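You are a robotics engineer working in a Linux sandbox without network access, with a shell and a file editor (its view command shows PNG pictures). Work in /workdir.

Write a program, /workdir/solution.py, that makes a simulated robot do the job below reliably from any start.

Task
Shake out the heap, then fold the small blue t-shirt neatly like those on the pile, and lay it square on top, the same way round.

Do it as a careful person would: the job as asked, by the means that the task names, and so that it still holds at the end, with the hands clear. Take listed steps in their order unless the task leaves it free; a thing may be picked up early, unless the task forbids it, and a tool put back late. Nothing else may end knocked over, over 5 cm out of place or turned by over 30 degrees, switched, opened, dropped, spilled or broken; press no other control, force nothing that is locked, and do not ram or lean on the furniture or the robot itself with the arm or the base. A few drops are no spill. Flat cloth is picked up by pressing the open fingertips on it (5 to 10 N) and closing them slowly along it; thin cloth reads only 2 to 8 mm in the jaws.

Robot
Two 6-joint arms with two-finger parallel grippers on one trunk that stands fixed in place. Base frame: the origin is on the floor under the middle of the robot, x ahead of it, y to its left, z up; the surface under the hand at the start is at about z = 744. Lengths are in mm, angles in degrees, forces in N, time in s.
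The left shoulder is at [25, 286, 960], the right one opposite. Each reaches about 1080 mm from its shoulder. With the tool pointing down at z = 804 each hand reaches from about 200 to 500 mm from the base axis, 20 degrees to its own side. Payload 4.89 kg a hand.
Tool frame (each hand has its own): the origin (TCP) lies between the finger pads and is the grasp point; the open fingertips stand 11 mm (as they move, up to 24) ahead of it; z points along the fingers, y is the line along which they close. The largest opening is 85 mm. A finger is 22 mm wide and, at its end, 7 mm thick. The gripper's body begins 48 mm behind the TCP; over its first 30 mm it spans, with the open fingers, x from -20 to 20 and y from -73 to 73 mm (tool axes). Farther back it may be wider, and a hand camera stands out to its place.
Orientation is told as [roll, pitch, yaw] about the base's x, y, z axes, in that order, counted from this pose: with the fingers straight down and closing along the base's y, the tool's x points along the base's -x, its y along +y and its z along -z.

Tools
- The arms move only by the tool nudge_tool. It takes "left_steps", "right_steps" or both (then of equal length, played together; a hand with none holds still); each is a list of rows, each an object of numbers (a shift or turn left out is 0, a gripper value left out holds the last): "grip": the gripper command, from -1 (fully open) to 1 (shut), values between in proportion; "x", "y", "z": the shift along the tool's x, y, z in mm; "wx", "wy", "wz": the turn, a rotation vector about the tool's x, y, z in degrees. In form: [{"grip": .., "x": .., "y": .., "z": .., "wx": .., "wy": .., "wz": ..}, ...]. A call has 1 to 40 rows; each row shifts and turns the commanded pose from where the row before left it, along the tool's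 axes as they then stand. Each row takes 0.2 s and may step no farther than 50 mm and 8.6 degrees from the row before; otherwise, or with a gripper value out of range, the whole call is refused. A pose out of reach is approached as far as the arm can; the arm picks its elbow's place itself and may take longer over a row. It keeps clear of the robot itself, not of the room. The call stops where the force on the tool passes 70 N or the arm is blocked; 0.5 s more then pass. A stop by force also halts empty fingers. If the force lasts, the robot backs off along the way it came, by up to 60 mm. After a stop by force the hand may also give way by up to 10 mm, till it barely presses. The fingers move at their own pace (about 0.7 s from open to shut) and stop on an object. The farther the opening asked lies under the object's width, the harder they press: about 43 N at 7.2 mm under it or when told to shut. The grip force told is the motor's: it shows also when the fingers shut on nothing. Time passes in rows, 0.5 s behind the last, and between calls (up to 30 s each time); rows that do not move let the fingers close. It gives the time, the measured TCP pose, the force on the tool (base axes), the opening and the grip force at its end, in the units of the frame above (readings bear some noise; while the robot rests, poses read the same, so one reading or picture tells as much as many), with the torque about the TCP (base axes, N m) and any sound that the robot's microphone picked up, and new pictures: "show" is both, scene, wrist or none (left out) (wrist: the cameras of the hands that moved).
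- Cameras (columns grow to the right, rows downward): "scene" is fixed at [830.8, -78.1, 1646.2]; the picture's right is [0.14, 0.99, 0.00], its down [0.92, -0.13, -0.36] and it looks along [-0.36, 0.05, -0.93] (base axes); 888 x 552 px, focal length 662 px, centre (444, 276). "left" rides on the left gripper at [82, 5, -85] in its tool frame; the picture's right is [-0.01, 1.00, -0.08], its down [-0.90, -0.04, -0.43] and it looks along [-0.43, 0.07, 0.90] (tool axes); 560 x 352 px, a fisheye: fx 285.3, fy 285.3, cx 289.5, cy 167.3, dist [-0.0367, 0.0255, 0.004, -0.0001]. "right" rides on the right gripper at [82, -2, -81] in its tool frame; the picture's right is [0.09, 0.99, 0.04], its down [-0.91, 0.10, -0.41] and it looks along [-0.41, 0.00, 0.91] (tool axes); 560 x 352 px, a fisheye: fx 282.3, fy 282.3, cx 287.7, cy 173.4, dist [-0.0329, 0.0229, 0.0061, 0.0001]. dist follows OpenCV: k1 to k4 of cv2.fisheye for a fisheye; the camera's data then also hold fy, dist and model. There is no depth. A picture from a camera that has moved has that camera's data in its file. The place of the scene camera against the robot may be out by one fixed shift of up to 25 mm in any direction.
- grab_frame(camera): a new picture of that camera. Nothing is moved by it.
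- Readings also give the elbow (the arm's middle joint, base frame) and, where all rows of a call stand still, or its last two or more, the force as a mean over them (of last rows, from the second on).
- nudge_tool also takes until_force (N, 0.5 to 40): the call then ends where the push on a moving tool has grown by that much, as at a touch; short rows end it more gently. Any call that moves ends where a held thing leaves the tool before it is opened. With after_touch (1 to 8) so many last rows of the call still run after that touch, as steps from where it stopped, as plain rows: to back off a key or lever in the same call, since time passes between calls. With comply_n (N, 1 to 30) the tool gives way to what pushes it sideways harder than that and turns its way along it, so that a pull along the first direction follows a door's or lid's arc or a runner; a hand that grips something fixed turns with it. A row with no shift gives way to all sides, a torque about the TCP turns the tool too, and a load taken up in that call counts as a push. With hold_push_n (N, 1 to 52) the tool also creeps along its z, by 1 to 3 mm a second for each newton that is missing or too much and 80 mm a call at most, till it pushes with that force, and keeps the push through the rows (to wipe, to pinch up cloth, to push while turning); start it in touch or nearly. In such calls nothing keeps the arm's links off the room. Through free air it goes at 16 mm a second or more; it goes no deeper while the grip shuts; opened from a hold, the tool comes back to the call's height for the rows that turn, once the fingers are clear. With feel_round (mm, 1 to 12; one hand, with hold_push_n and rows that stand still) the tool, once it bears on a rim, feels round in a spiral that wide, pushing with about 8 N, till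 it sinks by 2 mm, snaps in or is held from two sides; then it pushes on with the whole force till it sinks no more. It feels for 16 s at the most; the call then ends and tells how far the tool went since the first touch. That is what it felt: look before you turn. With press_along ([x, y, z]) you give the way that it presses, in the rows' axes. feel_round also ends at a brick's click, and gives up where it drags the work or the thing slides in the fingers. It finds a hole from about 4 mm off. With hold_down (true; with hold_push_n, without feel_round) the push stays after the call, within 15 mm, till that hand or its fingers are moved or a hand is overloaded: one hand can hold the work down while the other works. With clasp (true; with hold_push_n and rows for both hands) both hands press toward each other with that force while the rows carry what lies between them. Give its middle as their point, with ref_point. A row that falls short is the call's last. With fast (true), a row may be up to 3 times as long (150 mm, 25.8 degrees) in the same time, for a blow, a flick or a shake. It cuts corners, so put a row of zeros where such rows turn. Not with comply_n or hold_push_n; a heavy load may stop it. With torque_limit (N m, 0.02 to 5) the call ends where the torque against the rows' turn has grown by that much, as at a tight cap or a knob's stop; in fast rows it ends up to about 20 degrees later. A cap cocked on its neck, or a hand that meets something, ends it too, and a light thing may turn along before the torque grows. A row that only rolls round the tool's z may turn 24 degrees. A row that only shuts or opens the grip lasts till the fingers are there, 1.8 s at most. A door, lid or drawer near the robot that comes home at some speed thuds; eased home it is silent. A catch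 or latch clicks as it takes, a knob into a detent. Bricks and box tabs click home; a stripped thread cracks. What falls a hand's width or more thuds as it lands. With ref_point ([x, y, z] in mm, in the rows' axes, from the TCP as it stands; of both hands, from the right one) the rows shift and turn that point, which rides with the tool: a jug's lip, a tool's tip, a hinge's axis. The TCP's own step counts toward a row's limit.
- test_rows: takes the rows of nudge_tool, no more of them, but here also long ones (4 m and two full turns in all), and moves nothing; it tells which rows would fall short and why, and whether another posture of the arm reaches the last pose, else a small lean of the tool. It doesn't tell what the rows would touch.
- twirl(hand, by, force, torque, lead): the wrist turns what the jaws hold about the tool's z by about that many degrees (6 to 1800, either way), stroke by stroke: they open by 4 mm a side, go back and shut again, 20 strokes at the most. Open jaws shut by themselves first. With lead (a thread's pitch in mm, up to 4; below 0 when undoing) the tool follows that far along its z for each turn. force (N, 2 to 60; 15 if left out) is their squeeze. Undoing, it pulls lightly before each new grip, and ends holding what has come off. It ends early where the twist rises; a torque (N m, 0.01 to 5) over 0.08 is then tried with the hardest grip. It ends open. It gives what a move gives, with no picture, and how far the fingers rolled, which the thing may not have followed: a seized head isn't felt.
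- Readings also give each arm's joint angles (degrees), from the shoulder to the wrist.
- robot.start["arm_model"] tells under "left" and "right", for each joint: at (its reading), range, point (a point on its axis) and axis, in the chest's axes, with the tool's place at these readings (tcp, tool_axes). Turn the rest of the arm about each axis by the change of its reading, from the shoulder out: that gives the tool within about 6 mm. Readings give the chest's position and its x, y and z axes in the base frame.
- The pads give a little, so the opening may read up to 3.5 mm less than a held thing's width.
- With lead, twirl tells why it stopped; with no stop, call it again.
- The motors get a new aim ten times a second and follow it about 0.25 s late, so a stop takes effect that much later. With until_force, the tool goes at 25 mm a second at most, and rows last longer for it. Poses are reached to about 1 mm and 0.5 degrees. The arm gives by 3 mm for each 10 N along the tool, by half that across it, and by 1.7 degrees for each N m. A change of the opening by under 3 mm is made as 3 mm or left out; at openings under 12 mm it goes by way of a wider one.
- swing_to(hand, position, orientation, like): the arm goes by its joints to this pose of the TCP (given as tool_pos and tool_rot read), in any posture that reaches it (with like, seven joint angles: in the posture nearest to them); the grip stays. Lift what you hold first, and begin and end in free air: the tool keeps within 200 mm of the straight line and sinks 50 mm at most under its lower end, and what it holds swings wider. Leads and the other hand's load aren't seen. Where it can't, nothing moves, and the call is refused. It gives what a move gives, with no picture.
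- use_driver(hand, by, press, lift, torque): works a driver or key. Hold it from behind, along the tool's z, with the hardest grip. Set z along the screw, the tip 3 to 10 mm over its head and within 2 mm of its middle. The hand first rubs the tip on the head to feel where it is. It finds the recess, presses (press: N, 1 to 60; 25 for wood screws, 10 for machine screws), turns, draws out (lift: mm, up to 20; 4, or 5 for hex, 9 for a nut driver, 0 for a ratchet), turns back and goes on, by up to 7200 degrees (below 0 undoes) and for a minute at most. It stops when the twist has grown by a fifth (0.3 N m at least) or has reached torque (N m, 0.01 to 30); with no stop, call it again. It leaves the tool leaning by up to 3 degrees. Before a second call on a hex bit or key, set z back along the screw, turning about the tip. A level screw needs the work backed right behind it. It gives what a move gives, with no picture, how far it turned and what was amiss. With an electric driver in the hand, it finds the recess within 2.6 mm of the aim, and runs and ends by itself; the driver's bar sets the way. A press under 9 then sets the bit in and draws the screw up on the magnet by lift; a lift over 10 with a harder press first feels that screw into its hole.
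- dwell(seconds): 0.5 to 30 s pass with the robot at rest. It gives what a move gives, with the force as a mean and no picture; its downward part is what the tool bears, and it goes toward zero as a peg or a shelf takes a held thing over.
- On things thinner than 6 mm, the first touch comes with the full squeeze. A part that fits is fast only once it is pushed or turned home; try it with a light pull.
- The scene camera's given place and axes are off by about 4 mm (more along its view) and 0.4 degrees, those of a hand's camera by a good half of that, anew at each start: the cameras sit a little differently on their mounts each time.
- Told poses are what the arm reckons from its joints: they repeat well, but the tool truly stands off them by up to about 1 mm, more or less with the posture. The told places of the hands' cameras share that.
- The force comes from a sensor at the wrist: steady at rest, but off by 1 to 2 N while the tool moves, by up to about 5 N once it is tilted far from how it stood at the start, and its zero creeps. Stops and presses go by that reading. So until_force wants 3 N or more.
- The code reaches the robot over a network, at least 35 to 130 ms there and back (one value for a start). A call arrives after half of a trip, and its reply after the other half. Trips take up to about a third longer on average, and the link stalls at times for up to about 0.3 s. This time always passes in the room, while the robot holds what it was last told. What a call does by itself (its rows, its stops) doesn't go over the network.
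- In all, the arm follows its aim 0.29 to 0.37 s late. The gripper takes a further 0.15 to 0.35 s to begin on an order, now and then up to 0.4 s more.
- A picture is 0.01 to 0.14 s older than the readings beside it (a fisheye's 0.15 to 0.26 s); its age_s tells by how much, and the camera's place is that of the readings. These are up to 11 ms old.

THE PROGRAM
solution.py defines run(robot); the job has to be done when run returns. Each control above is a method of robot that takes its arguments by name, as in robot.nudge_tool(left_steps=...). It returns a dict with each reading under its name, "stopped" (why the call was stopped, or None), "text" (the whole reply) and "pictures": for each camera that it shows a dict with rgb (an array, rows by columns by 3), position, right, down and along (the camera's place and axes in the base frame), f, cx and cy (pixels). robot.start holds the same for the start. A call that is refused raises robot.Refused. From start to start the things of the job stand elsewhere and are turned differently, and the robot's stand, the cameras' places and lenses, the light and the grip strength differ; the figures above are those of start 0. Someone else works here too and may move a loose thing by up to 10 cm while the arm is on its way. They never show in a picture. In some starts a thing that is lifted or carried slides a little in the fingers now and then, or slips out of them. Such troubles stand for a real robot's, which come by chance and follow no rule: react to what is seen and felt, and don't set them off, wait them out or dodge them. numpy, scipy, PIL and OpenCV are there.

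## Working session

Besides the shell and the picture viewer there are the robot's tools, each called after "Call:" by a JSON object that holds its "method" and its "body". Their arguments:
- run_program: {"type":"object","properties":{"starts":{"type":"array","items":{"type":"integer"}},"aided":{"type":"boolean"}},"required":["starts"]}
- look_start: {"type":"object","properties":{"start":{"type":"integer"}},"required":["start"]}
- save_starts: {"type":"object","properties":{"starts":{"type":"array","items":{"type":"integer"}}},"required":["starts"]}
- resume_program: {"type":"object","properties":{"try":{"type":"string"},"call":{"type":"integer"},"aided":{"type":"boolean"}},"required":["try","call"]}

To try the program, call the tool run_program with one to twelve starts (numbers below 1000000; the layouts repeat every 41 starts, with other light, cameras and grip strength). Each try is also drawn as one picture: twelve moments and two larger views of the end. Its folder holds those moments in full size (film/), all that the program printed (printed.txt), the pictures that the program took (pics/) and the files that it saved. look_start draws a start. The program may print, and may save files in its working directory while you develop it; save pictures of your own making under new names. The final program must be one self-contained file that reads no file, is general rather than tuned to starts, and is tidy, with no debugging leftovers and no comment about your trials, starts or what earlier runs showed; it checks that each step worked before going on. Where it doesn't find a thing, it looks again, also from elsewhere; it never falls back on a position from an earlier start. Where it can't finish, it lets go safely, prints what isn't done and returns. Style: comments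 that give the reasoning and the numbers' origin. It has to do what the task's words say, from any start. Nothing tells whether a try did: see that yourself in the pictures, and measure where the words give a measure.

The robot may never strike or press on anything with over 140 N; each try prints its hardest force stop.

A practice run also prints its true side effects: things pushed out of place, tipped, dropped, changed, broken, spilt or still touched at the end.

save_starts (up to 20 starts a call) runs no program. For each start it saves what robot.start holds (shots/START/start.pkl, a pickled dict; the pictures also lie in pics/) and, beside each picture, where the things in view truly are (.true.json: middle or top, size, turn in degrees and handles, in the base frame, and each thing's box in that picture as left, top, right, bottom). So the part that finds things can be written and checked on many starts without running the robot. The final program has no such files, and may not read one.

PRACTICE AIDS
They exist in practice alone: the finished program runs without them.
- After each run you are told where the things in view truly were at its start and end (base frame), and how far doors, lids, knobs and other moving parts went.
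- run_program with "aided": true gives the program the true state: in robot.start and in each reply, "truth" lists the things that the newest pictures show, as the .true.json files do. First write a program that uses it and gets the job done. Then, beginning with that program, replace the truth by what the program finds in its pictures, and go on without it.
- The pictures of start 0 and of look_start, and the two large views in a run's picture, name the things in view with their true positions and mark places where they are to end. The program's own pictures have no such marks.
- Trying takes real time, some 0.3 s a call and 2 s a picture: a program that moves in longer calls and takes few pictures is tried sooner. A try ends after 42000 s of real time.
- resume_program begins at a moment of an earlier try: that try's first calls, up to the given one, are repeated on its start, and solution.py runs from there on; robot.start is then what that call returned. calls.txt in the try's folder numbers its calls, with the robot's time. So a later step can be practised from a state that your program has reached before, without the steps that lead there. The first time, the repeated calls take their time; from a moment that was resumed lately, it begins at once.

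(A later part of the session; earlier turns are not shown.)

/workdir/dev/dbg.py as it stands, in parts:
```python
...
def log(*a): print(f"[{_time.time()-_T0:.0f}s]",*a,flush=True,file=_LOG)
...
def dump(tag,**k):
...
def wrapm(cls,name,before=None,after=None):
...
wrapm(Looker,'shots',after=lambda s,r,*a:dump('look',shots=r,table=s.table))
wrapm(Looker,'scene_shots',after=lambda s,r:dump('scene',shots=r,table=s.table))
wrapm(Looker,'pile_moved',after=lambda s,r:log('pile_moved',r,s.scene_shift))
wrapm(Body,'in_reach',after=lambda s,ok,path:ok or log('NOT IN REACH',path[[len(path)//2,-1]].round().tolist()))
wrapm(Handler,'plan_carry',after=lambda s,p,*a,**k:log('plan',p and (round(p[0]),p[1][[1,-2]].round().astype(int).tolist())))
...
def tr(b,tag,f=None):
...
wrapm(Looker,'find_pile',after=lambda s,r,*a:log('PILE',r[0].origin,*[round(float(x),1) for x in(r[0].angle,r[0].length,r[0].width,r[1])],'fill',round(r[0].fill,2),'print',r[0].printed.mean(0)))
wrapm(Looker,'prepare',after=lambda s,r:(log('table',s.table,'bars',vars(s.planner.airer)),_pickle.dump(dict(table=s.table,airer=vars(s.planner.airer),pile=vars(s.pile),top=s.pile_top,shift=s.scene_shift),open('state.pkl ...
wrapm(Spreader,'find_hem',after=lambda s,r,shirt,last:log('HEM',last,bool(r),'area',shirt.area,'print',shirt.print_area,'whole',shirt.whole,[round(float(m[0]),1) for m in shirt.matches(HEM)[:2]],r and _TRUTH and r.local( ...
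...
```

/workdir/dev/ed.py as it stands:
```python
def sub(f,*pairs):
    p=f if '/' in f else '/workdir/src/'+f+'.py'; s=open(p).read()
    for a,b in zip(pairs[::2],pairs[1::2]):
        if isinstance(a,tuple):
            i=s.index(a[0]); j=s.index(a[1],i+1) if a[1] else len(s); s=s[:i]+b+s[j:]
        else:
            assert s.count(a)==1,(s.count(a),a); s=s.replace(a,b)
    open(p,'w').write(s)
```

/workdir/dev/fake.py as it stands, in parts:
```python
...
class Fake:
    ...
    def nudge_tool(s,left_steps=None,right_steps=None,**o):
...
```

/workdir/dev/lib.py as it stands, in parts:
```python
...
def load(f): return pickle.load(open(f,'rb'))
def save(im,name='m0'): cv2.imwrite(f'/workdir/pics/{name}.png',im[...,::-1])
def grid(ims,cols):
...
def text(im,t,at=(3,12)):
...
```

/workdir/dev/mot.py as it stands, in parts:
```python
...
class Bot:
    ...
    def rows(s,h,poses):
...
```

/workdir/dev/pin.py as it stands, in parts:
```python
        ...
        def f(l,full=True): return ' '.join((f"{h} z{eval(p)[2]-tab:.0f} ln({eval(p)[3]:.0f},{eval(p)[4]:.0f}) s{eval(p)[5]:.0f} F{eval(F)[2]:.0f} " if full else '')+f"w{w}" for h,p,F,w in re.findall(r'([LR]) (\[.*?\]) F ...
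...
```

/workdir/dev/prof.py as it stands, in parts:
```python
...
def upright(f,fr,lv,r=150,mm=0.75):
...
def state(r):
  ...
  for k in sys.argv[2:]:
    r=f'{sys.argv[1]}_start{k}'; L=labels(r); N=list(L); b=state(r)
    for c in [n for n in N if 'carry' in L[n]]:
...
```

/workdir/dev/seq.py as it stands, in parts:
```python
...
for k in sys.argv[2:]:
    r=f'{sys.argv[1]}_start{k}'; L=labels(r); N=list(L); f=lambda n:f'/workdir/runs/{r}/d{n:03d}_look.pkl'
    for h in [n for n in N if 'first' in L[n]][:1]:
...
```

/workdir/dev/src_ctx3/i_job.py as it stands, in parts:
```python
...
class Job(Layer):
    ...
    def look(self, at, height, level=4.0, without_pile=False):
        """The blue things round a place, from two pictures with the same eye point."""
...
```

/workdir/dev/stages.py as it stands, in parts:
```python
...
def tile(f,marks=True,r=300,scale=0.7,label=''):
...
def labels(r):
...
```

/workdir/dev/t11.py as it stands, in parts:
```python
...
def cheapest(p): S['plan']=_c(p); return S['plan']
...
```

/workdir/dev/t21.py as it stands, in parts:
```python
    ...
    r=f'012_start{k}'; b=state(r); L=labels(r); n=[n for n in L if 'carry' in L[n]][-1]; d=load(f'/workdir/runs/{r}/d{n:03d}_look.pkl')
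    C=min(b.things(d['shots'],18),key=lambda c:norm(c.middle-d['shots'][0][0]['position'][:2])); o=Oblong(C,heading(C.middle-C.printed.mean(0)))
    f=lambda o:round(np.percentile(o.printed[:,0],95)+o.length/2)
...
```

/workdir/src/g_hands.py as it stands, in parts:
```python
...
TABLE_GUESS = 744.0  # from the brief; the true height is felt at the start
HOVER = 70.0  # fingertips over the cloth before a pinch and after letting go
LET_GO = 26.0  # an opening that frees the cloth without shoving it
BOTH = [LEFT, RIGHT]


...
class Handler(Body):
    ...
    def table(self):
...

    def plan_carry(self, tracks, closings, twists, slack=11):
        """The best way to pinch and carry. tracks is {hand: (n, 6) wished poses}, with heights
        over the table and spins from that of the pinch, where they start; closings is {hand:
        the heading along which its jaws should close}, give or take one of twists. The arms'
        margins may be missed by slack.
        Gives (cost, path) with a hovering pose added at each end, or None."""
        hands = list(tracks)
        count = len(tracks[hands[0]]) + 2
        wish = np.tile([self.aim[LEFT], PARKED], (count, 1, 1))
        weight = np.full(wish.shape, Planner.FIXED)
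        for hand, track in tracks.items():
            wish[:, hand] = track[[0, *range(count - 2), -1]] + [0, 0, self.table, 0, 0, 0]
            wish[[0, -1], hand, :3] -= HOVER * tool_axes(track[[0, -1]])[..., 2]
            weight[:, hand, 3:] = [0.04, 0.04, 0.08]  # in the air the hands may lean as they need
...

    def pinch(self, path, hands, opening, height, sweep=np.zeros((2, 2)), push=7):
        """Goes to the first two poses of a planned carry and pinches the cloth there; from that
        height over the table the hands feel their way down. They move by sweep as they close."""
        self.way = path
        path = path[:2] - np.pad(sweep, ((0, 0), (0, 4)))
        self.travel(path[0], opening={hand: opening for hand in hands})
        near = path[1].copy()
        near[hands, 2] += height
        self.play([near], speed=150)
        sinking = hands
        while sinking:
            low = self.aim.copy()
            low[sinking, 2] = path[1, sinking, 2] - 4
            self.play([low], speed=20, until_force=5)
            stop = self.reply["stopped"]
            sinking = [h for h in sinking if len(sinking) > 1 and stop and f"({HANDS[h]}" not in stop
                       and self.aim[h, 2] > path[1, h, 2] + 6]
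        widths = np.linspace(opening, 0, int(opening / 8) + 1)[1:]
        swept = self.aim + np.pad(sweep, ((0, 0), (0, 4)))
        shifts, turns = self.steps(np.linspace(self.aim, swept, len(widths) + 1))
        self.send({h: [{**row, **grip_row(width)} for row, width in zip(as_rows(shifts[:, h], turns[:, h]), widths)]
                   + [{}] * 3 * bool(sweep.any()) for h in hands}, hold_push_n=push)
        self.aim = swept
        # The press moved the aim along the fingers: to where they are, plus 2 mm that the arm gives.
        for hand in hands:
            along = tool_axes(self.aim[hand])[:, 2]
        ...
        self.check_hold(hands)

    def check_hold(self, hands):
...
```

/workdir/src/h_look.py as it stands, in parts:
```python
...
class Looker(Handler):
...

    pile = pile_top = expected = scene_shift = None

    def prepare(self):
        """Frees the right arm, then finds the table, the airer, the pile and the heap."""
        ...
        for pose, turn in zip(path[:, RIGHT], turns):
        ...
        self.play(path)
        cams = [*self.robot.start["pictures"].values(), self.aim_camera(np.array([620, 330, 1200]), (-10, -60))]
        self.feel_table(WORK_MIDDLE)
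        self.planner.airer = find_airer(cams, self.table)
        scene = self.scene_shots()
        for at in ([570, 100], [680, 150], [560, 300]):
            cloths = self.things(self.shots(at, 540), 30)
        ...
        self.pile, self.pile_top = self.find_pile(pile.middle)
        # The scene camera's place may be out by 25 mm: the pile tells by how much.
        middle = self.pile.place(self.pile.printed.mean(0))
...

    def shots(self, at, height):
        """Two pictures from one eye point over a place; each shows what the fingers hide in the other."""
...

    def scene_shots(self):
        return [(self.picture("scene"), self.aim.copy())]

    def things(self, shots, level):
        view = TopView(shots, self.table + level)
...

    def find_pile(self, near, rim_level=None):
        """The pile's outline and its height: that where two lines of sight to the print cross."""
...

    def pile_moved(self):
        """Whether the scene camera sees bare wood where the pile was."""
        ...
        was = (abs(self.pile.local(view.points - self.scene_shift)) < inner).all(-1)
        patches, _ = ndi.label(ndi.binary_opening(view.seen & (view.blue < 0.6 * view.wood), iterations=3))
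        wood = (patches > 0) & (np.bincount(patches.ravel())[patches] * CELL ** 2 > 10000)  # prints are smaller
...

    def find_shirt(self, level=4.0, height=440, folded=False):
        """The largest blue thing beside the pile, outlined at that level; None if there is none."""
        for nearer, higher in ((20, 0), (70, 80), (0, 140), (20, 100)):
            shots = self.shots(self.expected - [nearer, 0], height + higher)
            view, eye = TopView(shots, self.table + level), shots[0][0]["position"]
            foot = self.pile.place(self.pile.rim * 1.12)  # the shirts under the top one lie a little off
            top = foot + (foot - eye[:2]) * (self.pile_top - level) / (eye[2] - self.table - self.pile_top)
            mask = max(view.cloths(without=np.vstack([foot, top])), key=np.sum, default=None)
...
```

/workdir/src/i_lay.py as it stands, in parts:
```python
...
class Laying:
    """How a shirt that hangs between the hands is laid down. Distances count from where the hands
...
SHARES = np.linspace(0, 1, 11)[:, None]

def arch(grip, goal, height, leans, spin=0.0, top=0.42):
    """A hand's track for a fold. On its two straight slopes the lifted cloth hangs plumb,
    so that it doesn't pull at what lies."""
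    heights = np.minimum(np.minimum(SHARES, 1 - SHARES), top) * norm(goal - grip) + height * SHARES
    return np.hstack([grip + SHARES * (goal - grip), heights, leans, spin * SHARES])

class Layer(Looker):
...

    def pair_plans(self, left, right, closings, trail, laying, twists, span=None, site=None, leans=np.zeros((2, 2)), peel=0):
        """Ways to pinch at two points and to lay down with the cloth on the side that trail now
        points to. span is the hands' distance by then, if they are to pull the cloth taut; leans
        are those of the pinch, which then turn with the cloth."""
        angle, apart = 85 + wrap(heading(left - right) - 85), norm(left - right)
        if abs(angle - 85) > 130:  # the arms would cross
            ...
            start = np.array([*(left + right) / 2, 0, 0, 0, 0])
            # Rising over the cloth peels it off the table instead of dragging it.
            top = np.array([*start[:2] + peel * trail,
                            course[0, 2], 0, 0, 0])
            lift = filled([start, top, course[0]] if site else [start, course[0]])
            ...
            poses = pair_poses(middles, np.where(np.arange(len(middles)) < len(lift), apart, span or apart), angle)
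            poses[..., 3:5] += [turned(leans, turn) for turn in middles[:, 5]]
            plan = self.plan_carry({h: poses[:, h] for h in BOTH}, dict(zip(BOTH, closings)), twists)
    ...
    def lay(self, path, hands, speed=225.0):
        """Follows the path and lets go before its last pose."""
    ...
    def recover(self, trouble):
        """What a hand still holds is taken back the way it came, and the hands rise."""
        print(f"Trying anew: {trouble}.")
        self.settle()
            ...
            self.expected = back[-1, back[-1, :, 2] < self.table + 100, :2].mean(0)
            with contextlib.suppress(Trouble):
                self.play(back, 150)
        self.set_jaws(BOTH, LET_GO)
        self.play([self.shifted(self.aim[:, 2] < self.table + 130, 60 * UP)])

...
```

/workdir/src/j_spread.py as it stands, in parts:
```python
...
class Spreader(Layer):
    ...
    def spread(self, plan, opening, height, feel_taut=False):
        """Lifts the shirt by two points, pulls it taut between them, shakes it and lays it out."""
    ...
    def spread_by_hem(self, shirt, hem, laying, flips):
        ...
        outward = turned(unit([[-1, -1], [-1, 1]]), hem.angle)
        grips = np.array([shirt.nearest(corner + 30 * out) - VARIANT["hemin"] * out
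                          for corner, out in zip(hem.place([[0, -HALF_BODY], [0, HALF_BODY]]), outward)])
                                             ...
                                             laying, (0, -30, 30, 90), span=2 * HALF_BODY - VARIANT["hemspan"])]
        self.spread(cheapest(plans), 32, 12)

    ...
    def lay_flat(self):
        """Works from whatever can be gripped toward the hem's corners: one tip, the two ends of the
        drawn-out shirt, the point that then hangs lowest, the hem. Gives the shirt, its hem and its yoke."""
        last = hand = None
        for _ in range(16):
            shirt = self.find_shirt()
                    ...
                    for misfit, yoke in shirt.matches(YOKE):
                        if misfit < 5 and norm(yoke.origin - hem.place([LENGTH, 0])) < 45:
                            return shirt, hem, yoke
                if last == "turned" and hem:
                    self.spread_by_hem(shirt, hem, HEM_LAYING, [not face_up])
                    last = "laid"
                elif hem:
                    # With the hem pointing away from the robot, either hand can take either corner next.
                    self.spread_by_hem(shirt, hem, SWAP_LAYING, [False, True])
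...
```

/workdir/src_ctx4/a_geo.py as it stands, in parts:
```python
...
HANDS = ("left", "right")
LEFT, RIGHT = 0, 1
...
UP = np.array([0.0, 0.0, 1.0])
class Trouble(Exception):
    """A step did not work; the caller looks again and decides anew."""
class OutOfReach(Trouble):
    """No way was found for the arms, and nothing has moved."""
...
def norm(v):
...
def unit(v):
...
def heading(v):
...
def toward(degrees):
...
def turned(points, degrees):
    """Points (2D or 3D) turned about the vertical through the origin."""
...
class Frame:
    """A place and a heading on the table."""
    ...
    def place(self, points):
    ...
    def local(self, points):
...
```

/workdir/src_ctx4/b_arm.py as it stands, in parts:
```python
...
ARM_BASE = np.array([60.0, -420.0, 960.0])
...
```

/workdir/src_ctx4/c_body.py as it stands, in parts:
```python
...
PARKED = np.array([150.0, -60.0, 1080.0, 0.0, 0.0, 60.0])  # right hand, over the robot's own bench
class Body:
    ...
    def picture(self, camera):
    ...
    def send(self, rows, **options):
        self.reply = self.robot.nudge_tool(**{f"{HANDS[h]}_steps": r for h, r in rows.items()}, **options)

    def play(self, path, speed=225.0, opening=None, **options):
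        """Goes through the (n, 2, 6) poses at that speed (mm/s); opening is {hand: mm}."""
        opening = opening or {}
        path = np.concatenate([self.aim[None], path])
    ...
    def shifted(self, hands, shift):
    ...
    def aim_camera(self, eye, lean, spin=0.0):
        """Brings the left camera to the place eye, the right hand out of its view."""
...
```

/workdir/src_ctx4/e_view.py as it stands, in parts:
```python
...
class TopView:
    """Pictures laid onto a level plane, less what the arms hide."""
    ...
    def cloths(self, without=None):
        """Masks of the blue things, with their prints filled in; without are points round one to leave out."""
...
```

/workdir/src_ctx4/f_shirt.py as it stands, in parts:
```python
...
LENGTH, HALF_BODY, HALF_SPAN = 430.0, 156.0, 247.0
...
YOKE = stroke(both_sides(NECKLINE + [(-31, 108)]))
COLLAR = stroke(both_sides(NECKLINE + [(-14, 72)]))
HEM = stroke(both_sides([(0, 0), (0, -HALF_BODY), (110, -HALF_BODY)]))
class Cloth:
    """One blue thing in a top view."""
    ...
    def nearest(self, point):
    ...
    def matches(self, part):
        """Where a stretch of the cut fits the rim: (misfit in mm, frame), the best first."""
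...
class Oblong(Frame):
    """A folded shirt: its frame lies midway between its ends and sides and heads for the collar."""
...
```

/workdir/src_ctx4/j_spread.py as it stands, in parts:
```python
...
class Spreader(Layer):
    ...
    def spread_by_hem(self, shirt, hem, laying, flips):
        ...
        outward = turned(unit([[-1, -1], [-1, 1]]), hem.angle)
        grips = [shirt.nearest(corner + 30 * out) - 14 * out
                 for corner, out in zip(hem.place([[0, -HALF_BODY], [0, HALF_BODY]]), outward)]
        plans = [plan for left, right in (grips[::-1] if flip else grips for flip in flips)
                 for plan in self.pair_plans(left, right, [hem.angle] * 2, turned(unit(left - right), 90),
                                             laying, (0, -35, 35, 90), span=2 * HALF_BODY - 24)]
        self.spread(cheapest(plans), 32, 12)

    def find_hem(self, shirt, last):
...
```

View /workdir/pics/m0.png

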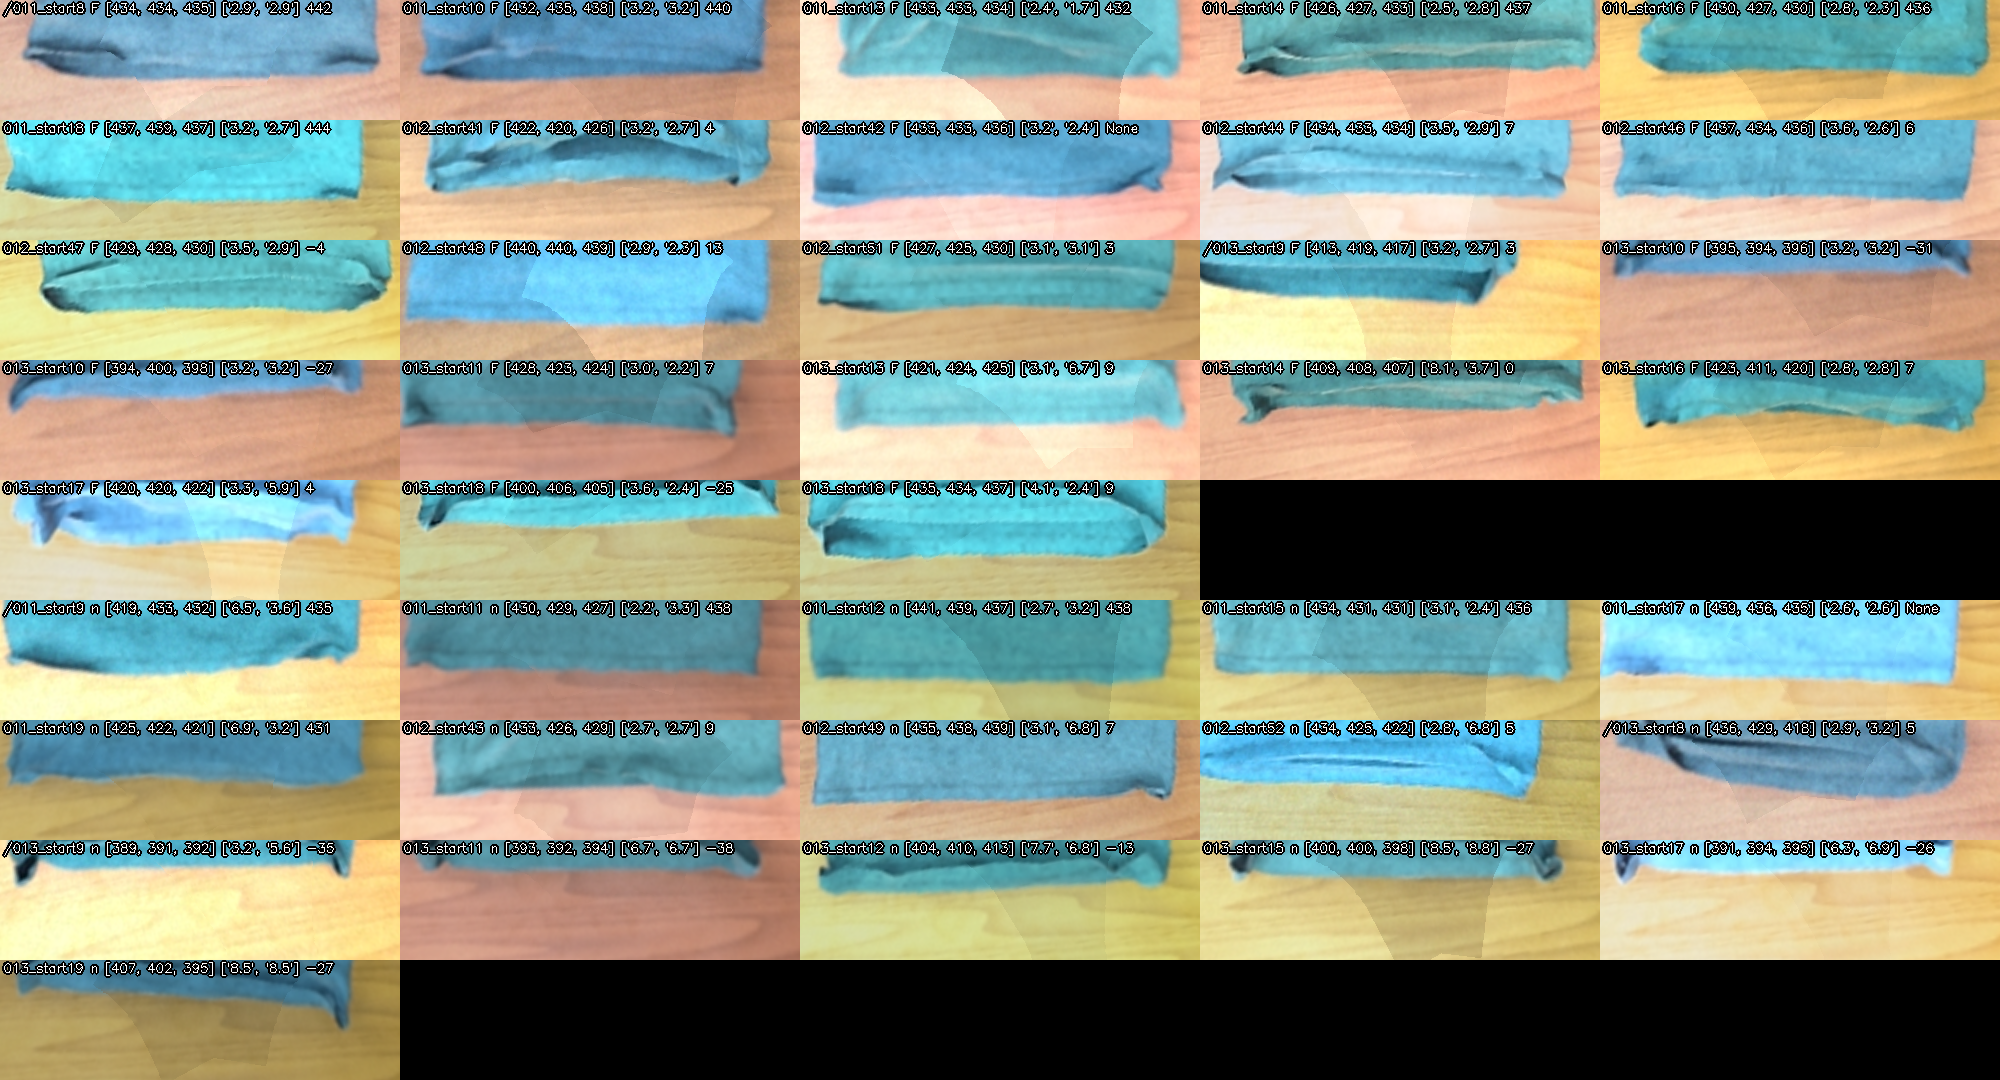

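```bash
cd /workdir/dev; export OMP_NUM_THREADS=1; cat > fin.py <<'EOF'
"""fin.py RUN k..: packet on the table, the stack upright with the pile's outline, a side view"""
from prof import *
cols=[]
for k in sys.argv[2:]:
    r=f'{sys.argv[1]}_start{k}'; L=labels(r); N=list(L); b=state(r); f=lambda n:f'/workdir/runs/{r}/d{n:03d}_look.pkl'
    for c in [n for n in N if 'carry' in L[n]]:
        n=N[N.index(c)+3:][:2]
        if len(n)<2 or '!' in L[N[N.index(c)+2]]: continue
        d=load(f(c)); C=min(b.things(d['shots'],18),key=lambda c:norm(c.middle-d['shots'][0][0]['position'][:2])); o=Oblong(C,heading(C.middle-C.printed.mean(0)))
        mm=300/260; im=upright(f(n[1]),b.pile,52,mm=mm); cv2.polylines(im,[((b.pile.rim[:,::-1]+150)/mm).astype(np.int32)],True,(0,255,0),1)
        S=[cv2.resize(load(s)['cams'][0]['rgb'][0:260,160:420],(260,260)) for s in glob.glob(f'/workdir/runs/{r}/d{n[1]+1:03d}_side.pkl')]
        cols.append(grid([text(upright(f(c),o,18,mm=mm),f'{k}:{c}'),im]+S,1))
save(grid(cols,min(len(cols),int(os.environ.get('N',7)))))
EOF
cat > chk.sh <<'EOF'
R=$1; shift; for k in "$@"; do echo "== $k"; grep -hE "TR (result)|CHECK the (folded|shirt)" ../runs/${R}_start$k/log.txt | grep -v print= | sed 's/^\[[0-9]*s\] //; s/ box.*//; s/CHECK.*neat/  P/; s/CHECK.*pile/  S/; s/TR result//; s/own \(\[\[[^]]*\], \[[^]]*\]\).*neck,c/hem \1/' | cut -c1-200 | paste -s -d' '; done | paste - -
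EOF
N=5 python3 fin.py 013 8 9 11 12 13 14 16 17 18; sh chk.sh 013 8 9 11 12 13 14 16 17 18; python3 pin.py 013 half hsweep | cut -c1-190
```

```text
== 8	  P length=-11 width=-9 taper=-10 bulge=5 fill=97 aside=1 collar=-1 front=-10   S height=35 overhang=10 longer=-4 wider=4 offset=4  top 89 hem [[76, 72, 44], [78, -42, 54] [[91, -9, 70], [-4, -12, 56]]
== 9	  P length=-25! width=-22! taper=-6 bulge=6 fill=95 aside=-1 collar=-22! front=-3   S height=38 overhang=6 longer=4 wider=-6 offset=13  top 81 hem [[84, 33, 70], [65, -27, 59] [[101, 3, 58], [-6, -2, 57]]  top 56 hem [[-203, 515, 2], [-283, 407, 3] [[-234, 513, 22], [-262, 556, 21]]
== 11	  P length=-17 width=-11 taper=-13 bulge=7 fill=97 aside=2 collar=-39! front=21!   S height=32 overhang=11 longer=12 wider=8 offset=17  top 74 hem [[89, 21, 50], [79, -20, 53] [[106, -9, 42], [-3, -2, 54]]
== 12	  P length=-26! width=-10 taper=-29 bulge=8 fill=95 aside=-1 collar=-4 front=-22!   S height=31 overhang=8 longer=4 wider=10 offset=11  top 86 hem [[109, 50, 62], [105, -29, 53] [[79, 6, 63], [-7, 4, 55]]  top 75 hem [[67, 593, 2], [28, 589, 30] [[58, 709, 9], [12, 720, 20]]
== 13	  P length=-13 width=-10 taper=-1 bulge=10 fill=98 aside=-1 collar=-16! front=3   S height=34 overhang=11 longer=7 wider=5 offset=9  top 80 hem [[91, 16, 54], [92, -50, 52] [[100, -10, 45], [-2, -3, 55]]
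== 14	  P length=-14 width=-11 taper=0 bulge=5 fill=95 aside=-4 collar=-25! front=11   S height=35 overhang=4 longer=6 wider=3 offset=13  top 78 hem [[87, 24, 57], [83, -6, 56] [[102, -4, 46], [-4, -1, 56]]
== 16	  P length=-17 width=-7 taper=3 bulge=3 fill=96 aside=-7 collar=-26! front=9   S height=32 overhang=25! longer=11 wider=20 offset=8  top 79 hem [[73, 6, 56], [89, -63, 55] [[101, -20, 44], [-2, -11, 54]]
== 17	  P length=-18 width=-20 taper=2 bulge=5 fill=98 aside=-2 collar=-16! front=-2   S height=30 overhang=31! longer=-1 wider=26! offset=13  top 82 hem [[83, 35, 55], [97, -66, 41] [[92, -7, 50], [-7, -11, 54]]
== 18	  P length=-1 width=-8 taper=-3 bulge=3 fill=97 aside=-3 collar=-13 front=12   S height=35 overhang=14 longer=8 wider=9 offset=5  top 77 hem [[74, 38, 49], [69, -22, 52] [[99, -16, 42], [-1, -1, 55]]  top 68 hem [[-70, 560, 3], [1, 579, 45] [[12, 637, 28], [-8, 693, 23]]
8 0 | L z8 ln(-15,-26) s-120 F5 w6.1 R z5 ln(-8,-4) s41 F7 w2.4 | L z21 ln(-18,11) s-120 F0 w2.9 R z21 ln(20,10) s40 F1 w2.4
9 0 | L z5 ln(-2,-4) s-110 F6 w6.5 R z10 ln(1,38) s-90 F9 w8.3 | L z71 ln(-8,6) s-105 F-0 w0.0 R z73 ln(8,25) s-87 F-2 w4.1
9 0 | L z6 ln(-3,-9) s-109 F8 w8.3 R z9 ln(-0,33) s-89 F9 w8.3 | L z21 ln(-31,-2) s-112 F3 w3.2 R z21 ln(3,3) s-83 F3 w4.1
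11 8 | L z5 ln(0,-19) s-110 F10 w4.1 R z8 ln(7,31) s-90 F7 w3.3 | L z24 ln(-33,-2) s-113 F1 w3.7 R z22 ln(15,-21) s-85 F3 w3.3
12 0 | L z5 ln(-2,-6) s-110 F6 w6.0 R z6 ln(5,12) s70 F8 w2.0 | L z21 ln(-34,-6) s-109 F-1 w2.4 R z21 ln(-2,-12) s71 F4 w2.0
13 0 | L z8 ln(-13,-20) s-122 F7 w7.9 R z4 ln(-5,-3) s38 F7 w4.8 | L z22 ln(-30,3) s-124 F-0 w6.7 R z20 ln(10,-23) s38 F1 w4.1
14 8 | L z5 ln(4,-11) s-110 F8 w4.3 R z8 ln(7,22) s90 F8 w4.3 | L z23 ln(-26,-5) s-108 F1 w4.0 R z21 ln(12,-12) s89 F2 w4.3
16 0 | L z4 ln(-1,-3) s-111 F7 w8.1 R z7 ln(0,20) s88 F8 w3.7 | L z21 ln(-28,-4) s-110 F-2 w2.8 R z18 ln(10,-18) s89 F1 w3.2
17 0 | L z5 ln(-3,-7) s-117 F7 w7.6 R z7 ln(2,16) s83 F7 w6.3 | L z22 ln(-35,0) s-116 F0 w4.0 R z21 ln(2,-17) s82 F2 w5.9
18 8 | L z6 ln(0,-20) s-110 F6 w0.3 R z9 ln(7,30) s-89 F5 w2.7 | 
18 8 | L z6 ln(1,-21) s-109 F9 w3.6 R z8 ln(6,25) s92 F7 w4.1 | L z22 ln(-30,-6) s-108 F-1 w3.2 R z22 ln(3,-10) s91 F3 w3.6
```

View /workdir/pics/m0.png

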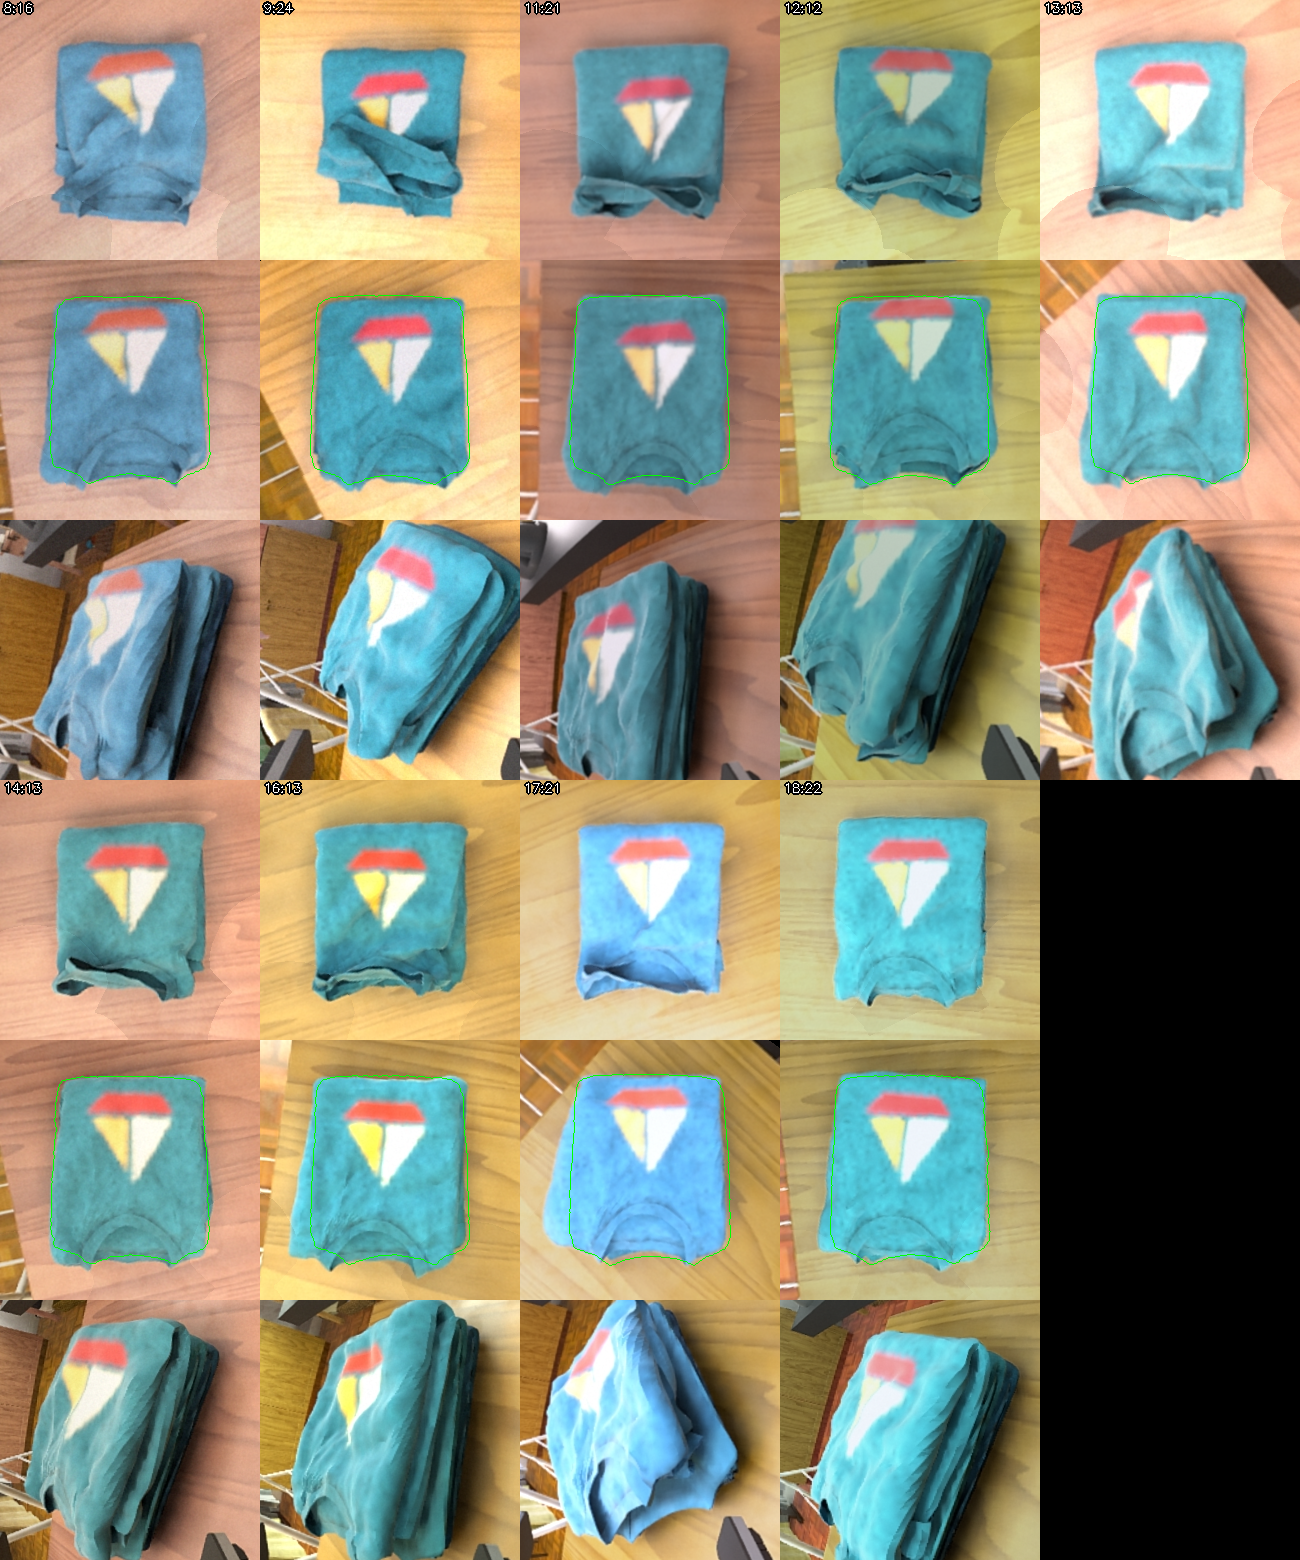

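```bash
cd /workdir/dev; cat > ../src/k_fold.py <<'EOF'
# ---------------------------------------------------------------- folding and stacking

# The later pairs: the top of the second fold's arch, the shoulders, the hem.
FLAP_LAYING = Laying([(365, 360), (350, 325), (45, 45), (0, 12)],
                     [(-15, -200), (-15, 205), (230, 205), (230, -40), (320, -110), (150, -245)],
                     [(161, 190, 50), (161, -100, 95), (10, -195, 0), (135, -195, 0), (10, 210, 0), (135, 210, 0)],
                     range(-40, 6, 5))
HALF_FOLDED = 89.0  # half the width of the shirts on the pile
ATTEMPTS = 6


def demand(what, **limits):
    """Raises unless each measure, given as (value, least, most), is within its limits."""
    missed = [f"{name} {value:.0f}" for name, (value, least, most) in limits.items() if not least <= value <= most]
    if missed:
        raise Trouble(f"{what} ({', '.join(missed)})")


class Folder(Spreader):
    """Folds like the pile: both sides behind, then in half with the collar on top."""

    def look_again(self, level, height=440, folded=False):
        shirt = self.find_shirt(level, height, folded)
        if not shirt:
            raise Trouble("the shirt is not in view")
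        return shirt

    def fold_over(self, choices, inward, opening, sweep):
        """Pinches an edge, closing along inward, and follows the first pair of tracks in reach."""
        for slack, tracks in itertools.product((SLACK, 20), choices):
            plan = self.plan_carry(dict(enumerate(tracks)), dict.fromkeys(BOTH, heading(inward)), (0, -20, 20), slack)
            if plan:
                self.pinch(plan[1], BOTH, opening, 16, sweep * inward)
                self.lay(plan[1][2:], BOTH, 150)
                return
        raise OutOfReach("the fold is out of reach")

    def fold_first_side(self, shirt, hem, yoke):
        """Lifted by the ends of its fold line, the side falls against the back. The shirt is laid face
        down. Gives the frame of that line."""
        left = shirt.nearest(hem.place([0, HALF_FOLDED])) + 11 * toward(hem.angle)  # half a finger's width in
        right = yoke.place([-35, HALF_FOLDED + 3])
        trail = turned(unit(right - left), 90)
        plan = cheapest(self.pair_plans(left, right, [heading(trail)] * 2, trail, FLAP_LAYING, (0, -25, 25)))
        self.pinch(plan.path, BOTH, 32, 12)
        self.expected = plan.site.place([140, 0])
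        self.lay(plan.path[2:], BOTH, 180)
        return Frame(plan.site.origin, plan.site.angle - 90)

    def check_first_side(self, held):
        """Gives the shirt, its folded edge, which heads for the collar, and the collar's distance from that."""
        shirt = self.look_again(4)
        along, aside = held.local(shirt.rim).T
        fold = np.argsort(np.where(abs(along) < 165, aside, np.inf))[:160]  # the rim between the grips
        slope, offset = np.polyfit(along[fold], aside[fold], 1)
        edge = Frame(held.place([0, offset]), held.angle + np.degrees(np.arctan(slope)))
        collar = min((edge.local(frame.origin) for misfit, frame in shirt.matches(COLLAR) if misfit < 3),
                     key=lambda place: norm(place - [230, HALF_FOLDED]), default=np.zeros(2))
        demand("the first fold is uneven", bend=(np.ptp(aside[fold] - slope * along[fold]), 0, 22),
               collar=(collar[1] - HALF_FOLDED, -20, 10), span=(np.ptp(aside) - HALF_SPAN, 0, HALF_FOLDED + 25))
        return shirt, edge, collar[1]

    def fold_second_side(self, seen, deeper):
        """Lays hem corner and sleeve over, so that the collar is left in the middle. The edges' loops make
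        the strip some 20 mm narrower than the pile; it spreads by as much when it is carried there."""
        shirt, edge, collar = seen
        rim, over = edge.local(shirt.rim), toward(edge.angle - 90)
        corner, tip = rim[(rim @ [-1, 1]).argmax()], rim[rim[:, 1].argmax()]
        line = np.clip(2 * collar + 6, self.pile.width - 8, self.pile.width)
        lines = np.array([min(line, corner[1] - 64), line])  # a flap under 64 mm springs open again
        grips = np.array([corner + [13, -12 - deeper], tip + [0, -18 - deeper]])
        goals = np.c_[grips[:, 0], 2 * lines - grips[:, 1] + 4]
        self.fold_over([[arch(grip, goal, 18, -30 * SHARES ** 2 * over, top)
                         for grip, goal, top in zip(edge.place(grips), edge.place(goals), (0.42, low))]
                        for low in (0.35, 0.25, 0.17)], over, 32, 0)
        self.expected = edge.place([15, line / 2])
        return edge.angle

    def check_strip(self, angle):
        strip = Oblong(self.look_again(10), angle)
        demand("the second fold is uneven", width=(strip.width - self.pile.width, -34, 5),
               length=(strip.length - LENGTH, -20, 35), taper=(strip.taper, -32, 32), bulge=(strip.bulge, 0, 14))
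        return strip

    def fold_in_half(self, strip, deeper):
        """Lays the shoulders onto the hem. The hands lean a little as they pinch, so that the outer
        fingers are down on the table while the inner ones stand on the layers."""
        back, lanes = -toward(strip.angle), np.array([[0, -1], [0, 1]]) * (strip.width / 2 - 18)
        grips = np.array([strip.edge(lane, [1, 0]) for lane in lanes]) - [25 + deeper, 0]
        hem = np.mean([strip.edge(lane, [-1, 0])[0] for lane in lanes])
        goals = np.c_[hem + strip.length / 2 - grips[:, 0], grips[:, 1]]
        self.fold_over([[arch(grip, goal, 22, (8 * (1 - SHARES) - 25 * SHARES ** 2) * back, top)
                         for grip, goal in zip(strip.place(grips), strip.place(goals))] for top in (0.42, 0.3)],
                       back, 36, 8)
        self.expected = strip.place([-strip.length / 4, 0])
        return strip.angle + 180

    def check_packet(self, angle):
        """The print shows whether the front is centred and the halves are equal. The packet may look
        short, as a collar that stands up here falls flat once it hangs."""
        packet = Oblong(self.look_again(18, 380, True), angle)
        what = "the folded shirt is not neat"
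        demand(what, print=(100 * len(packet.printed) / len(self.pile.printed), 60, 170))
        front, aside = packet.print_place() - self.pile.print_place()
        demand(what, length=(packet.length - self.pile.length, -40, 22), width=(packet.width - self.pile.width, -30, 12),
               taper=(packet.taper, -35, 35), bulge=(packet.bulge, 0, 15), fill=(100 * packet.fill, 86, 104),
               front=(front, -14, 22), aside=(aside, -14, 14))
        return packet

    def stack(self, packet, deeper):
        """Hanging by the corners of its fold, the packet pulls itself smooth. Its collar end is let down
        on the pile's, and the hands sink back at 45 degrees, so that nothing slides on the pile."""
        self.pile, self.pile_top = self.find_pile(self.pile.origin)
        inward, lanes = toward(packet.angle), np.array([[0, 1], [0, -1]]) * (packet.width / 2 - 20)
        grips = np.array([packet.edge(lane, [-1, 0]) for lane in lanes]) + [18 + deeper, 0]
        hang = self.pile.length - 30  # the rest is in the jaws
        laying = Laying(np.array([(hang + 10, hang + 55), (hang, hang), (40, 40), (0, 20)]) + [0, self.pile_top], lean=0)
        # The right side, folded last, spreads the most: hence 3 mm to the left.
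        site = Frame(self.pile.place([20 + deeper - self.pile.length / 2, 3]), self.pile.angle)
        # Leaned by 25 degrees, the outer fingers scoop under the fold.
        plan = cheapest(self.pair_plans(*packet.place(grips), [packet.angle] * 2, inward, laying, (0, -20, 20),
                                        site=site, lean=25 * inward, peel=130))
        self.pinch(plan.path, BOTH, 44, 24, 10 * inward, 8)
        self.play(plan.path[2:plan.top + 1], 120)
        self.check_hold(BOTH)
        if self.pile_moved([(self.picture(hand), self.aim) for hand in HANDS]):
            raise Trouble("the pile has been moved")
        self.expected = self.pile.origin
        self.lay(plan.path[plan.top + 1:], BOTH, 80)

    def check_stack(self):
        """The limits are the brief's 25 mm, less what the camera may be out by."""
        stack, top = self.find_pile(self.pile.origin, self.pile_top + 15)
        rim = self.pile.local(stack.place(stack.rim))
        beyond = np.array([self.pile.rim.min(0) - rim.min(0), rim.max(0) - self.pile.rim.max(0)])
        along, aside = self.pile.local(stack.place(stack.printed.mean(0))) - self.pile.printed.mean(0)
        demand("the shirt is not square on the pile", height=(top - self.pile_top, 10, 50),
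               overhang=(beyond.max(), -20, 18), longer=(beyond[:, 0].sum(), -20, 20), wider=(beyond[:, 1].sum(), -20, 20),
               along=(along, -20, 20), aside=(aside, -15, 15))

    def persist(self, check, step, known):
        """A step that fails is taken back and tried with a deeper grip, while the shirt passes its check."""
        for deeper in (0, 5, 10):
            seen = check(known)
            try:
                return step(seen, deeper)
            except Trouble as trouble:
                self.recover(trouble)
        raise Trouble("a step failed three times")

    def fold_and_stack(self):
        held = self.fold_first_side(*self.lay_flat())
        angle = self.persist(self.check_first_side, self.fold_second_side, held)
        angle = self.persist(self.check_strip, self.fold_in_half, angle)
        self.persist(self.check_packet, self.stack, angle)
        self.check_stack()


def run(robot):
    job = Folder(robot, TABLE_GUESS)
    for _ in range(ATTEMPTS):
        try:
            if not job.pile:
                job.prepare()
            job.fold_and_stack()
            print("The shirt lies folded on the pile.")
            return
        except Trouble as trouble:
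            job.recover(trouble)
    print("Not done: the shirt does not lie neatly folded on the pile.")
EOF
cat > /tmp/p.py <<'EOF'
from ed import sub
sub('c_body','''        self.reply = self.robot.nudge_tool(**{f"{HANDS[h]}_steps": r for h, r in rows.items()}, **options)
''','''        try:
            self.reply = self.robot.nudge_tool(**{f"{HANDS[h]}_steps": r for h, r in rows.items()}, **options)
        except self.robot.Refused as refusal:
            raise Trouble(f"a move was refused ({refusal})") from refusal
''')
sub('g_hands','slack=11)','slack=SLACK)','BOTH = [LEFT, RIGHT]\n','SLACK = 11.0  # a plan may use up this much of the arms\' margins, about a third\nBOTH = [LEFT, RIGHT]\n',
'''give or take one of twists. The arms'
        margins may be missed by slack.
''','give or take one of twists.\n',
'sweep=np.zeros((2, 2)), push=7','sweep=(0, 0), push=7',
'''        self.way = path
        path = path[:2] - np.pad(sweep, ((0, 0), (0, 4)))
''','''        self.way, sweep = path, np.pad(sweep, (0, 4))
        path = path[:2] - sweep
''','swept = self.aim + np.pad(sweep, ((0, 0), (0, 4)))','swept = self.aim + sweep')
sub('h_look','pile = pile_top = expected = scene_shift = None','pile = pile_top = expected = None',
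('    def prepare(self)','        cams = [*self'),'''    def free_arms(self):
        """The right hand starts beside or over the airer: it rises and swings about its base."""
        self.play([[[560, 400, 1150, 0, 0, 0], self.aim[RIGHT]]])
        turns = np.arange(2.5, 55 - self.reply["right_joint angles"][0], 2.5)
        path = np.tile(self.aim, (len(turns) + 1, 1, 1))
        for pose, turn in zip(path[:, RIGHT], turns):
            pose[:3] = turned(pose[:3] - ARM_BASE, turn) + ARM_BASE + UP * np.interp(turn, [0, 5, 20], [0, 55, 150])
            pose[5] += turn
        path[-1, RIGHT] = PARKED
        self.play(path)

    def prepare(self):
        """Finds the table, the airer, the pile and the heap."""
        self.free_arms()
''','        scene = self.scene_shots()\n','',
("        # The scene camera's place may be out by 25","    def shots"),'\n',
('    def scene_shots','    def things'),'',
('    def pile_moved','        patches, _'),'''    def pile_moved(self, shots):
        """Whether the pictures show bare wood where the pile was."""
        view = TopView(shots, self.table + self.pile_top)
        was = (abs(self.pile.local(view.points)) < [self.pile.length / 2 - 22, self.pile.width / 2 - 14]).all(-1)
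''',
'''height + higher)
''','''height + higher)
            if self.pile_moved(shots):
                self.pile, self.pile_top = self.find_pile(self.pile.origin)
''')
sub('i_lay','def arch(grip, goal, height, leans, spin=0.0, top=0.42):','def arch(grip, goal, height, leans, top):',
'so that it doesn\'t pull at what lies."""','so that it doesn\'t pull at what lies. top is its greatest height as a share of its length."""',
'leans, spin * SHARES])','leans, 0 * SHARES])','leans=np.zeros((2, 2)), peel=0):','lean=(0, 0), peel=0):',
'''pull the cloth taut; leans
        are those of the pinch, which then turn with the cloth."""''','''pull the cloth taut; lean
        is that of the pinch, which then turns with the cloth. On the way to a given site the hands
        first rise, moving by peel over the cloth, so that it isn't dragged along the table."""''',
'''            # Rising over the cloth peels it off the table instead of dragging it.
            top = np.array([*start[:2] + peel * trail,
                            course[0, 2], 0, 0, 0])''','''            top = np.array([*start[:2] + peel * trail, course[0, 2], 0, 0, 0])''',
'[turned(leans, turn) for turn','[[turned(lean, turn)] for turn',
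'print(f"Trying anew: {trouble}.")','print(f"A step failed: {trouble}.")',
'''        self.play([self.shifted(self.aim[:, 2] < self.table + 130, 60 * UP)])''','''        with contextlib.suppress(Trouble):
            self.play([self.shifted(self.aim[:, 2] < self.table + 130, HOVER * UP)])''')
sub('j_spread',('        grips = np.array([shirt.nearest(corner','        self.spread(cheapest(plans), 32, 12)'),
'''        grips = [shirt.nearest(corner + 30 * out) - 14 * out
                 for corner, out in zip(hem.place([[0, -HALF_BODY], [0, HALF_BODY]]), outward)]
        # The jaws close square to the hem; held otherwise, it rolls up.
        plans = [plan for left, right in (grips[::-1] if flip else grips for flip in flips)
                 for plan in self.pair_plans(left, right, [hem.angle] * 2, turned(unit(left - right), 90),
                                             laying, (0, -35, 35, 90), span=2 * HALF_BODY - 24)]
''','''        last = hand = None
''','''        last, hand, layings = None, None, 0
''','''                        if misfit < 5 and norm(yoke.origin - hem.place([LENGTH, 0])) < 45:
                            return shirt, hem, yoke
''','''                        if misfit < 5 and (abs(hem.local(yoke.origin) - [LENGTH, 0]) < [22, 45]).all():
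                            return shirt, hem, yoke
''','''                    last = "laid"
                elif hem:
''','''                    last, layings = "laid", layings + 1
                elif hem and not (last == "laid" and layings % 3 == 0):  # what three layings don't cure needs a new start
''')
sub('./dbg.py',("wrapm(Looker,'scene_shots'","wrapm(Body,'in_reach'"),"wrapm(Looker,'pile_moved',after=lambda s,r,*a:r and log('pile_moved'))\n",",shift=s.scene_shift",",shift=None")
EOF
PYTHONPATH=. python3 /tmp/p.py
cat > e10.py <<'EOF'
def sides(b,c,h=150): dump('side',cams=[b.aim_camera(np.array([*(c+d),b.table+h+50]),l) for d,l in(([0,230],(-20,-55)),)])
wrapm(Folder,'check_strip',after=lambda s,r,*a:tr(s,'strip',r))
wrapm(Folder,'check_packet',after=lambda s,r,*a:tr(s,'packet',r))
wrapm(Folder,'check_stack',after=lambda b,r:(tr(b,'result',b.pile),sides(b,b.pile.origin),log('DONE',b.reply['clock'])))
EOF
cat > t22.py <<'EOF'
from prof import *
fa=0;n=0;det={50:[],90:[]};H=[]
for r in sorted(glob.glob('/workdir/runs/01[23]_start*')):
    b=state(r.split('/')[-1]); o=b.pile.origin.copy()
    for f in glob.glob(r+'/*hang_over.pkl'):
        d=load(f); sh=[(d[h],d['aim']) for h in HANDS]
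        if b.pile_moved(sh): print('FALSE hang',f)
        for m in det:
            det[m].append([])
            for a in range(0,360,90): b.pile.origin=o-m*toward(b.pile.angle+a); det[m][-1].append(b.pile_moved(sh))
        b.pile.origin=o
    for f in sorted(glob.glob(r+'/*look.pkl'))[3::2]:
        n+=1
        if b.pile_moved(load(f)['shots']): print('FALSE',f)
print(n,{m:np.mean(v,0).round(2) for m,v in det.items()})
for r in sorted(glob.glob('/workdir/runs/01[12]_start*')):
    L=labels(r.split('/')[-1]); b=state(r.split('/')[-1])
    for k in [k for k in L if 'first' in L[k]]:
        v=TopView(load(f'{r}/d{k:03d}_look.pkl')['shots'],b.table+4); C=Cloth(v,max(v.cloths(),key=np.sum)); H.append(C.matches(HEM)[0][1].local(C.matches(YOKE)[0][1].origin).round().astype(int).tolist())
print(H)
EOF
OMP_NUM_THREADS=1 python3 t22.py
```

```text
197 {50: array([0.88, 1.  , 0.31, 0.81]), 90: array([0.88, 1.  , 0.75, 0.81])}
[[433, -15], [428, -8], [437, -4], [432, 3], [427, 8], [432, -3], [428, 17], [436, -6], [437, -11], [420, -5], [432, 7], [425, -27], [421, -15], [433, -23], [429, 8], [432, 0], [435, 3], [427, 5], [439, -9], [436, -12], [426, -2], [425, -16]]
```

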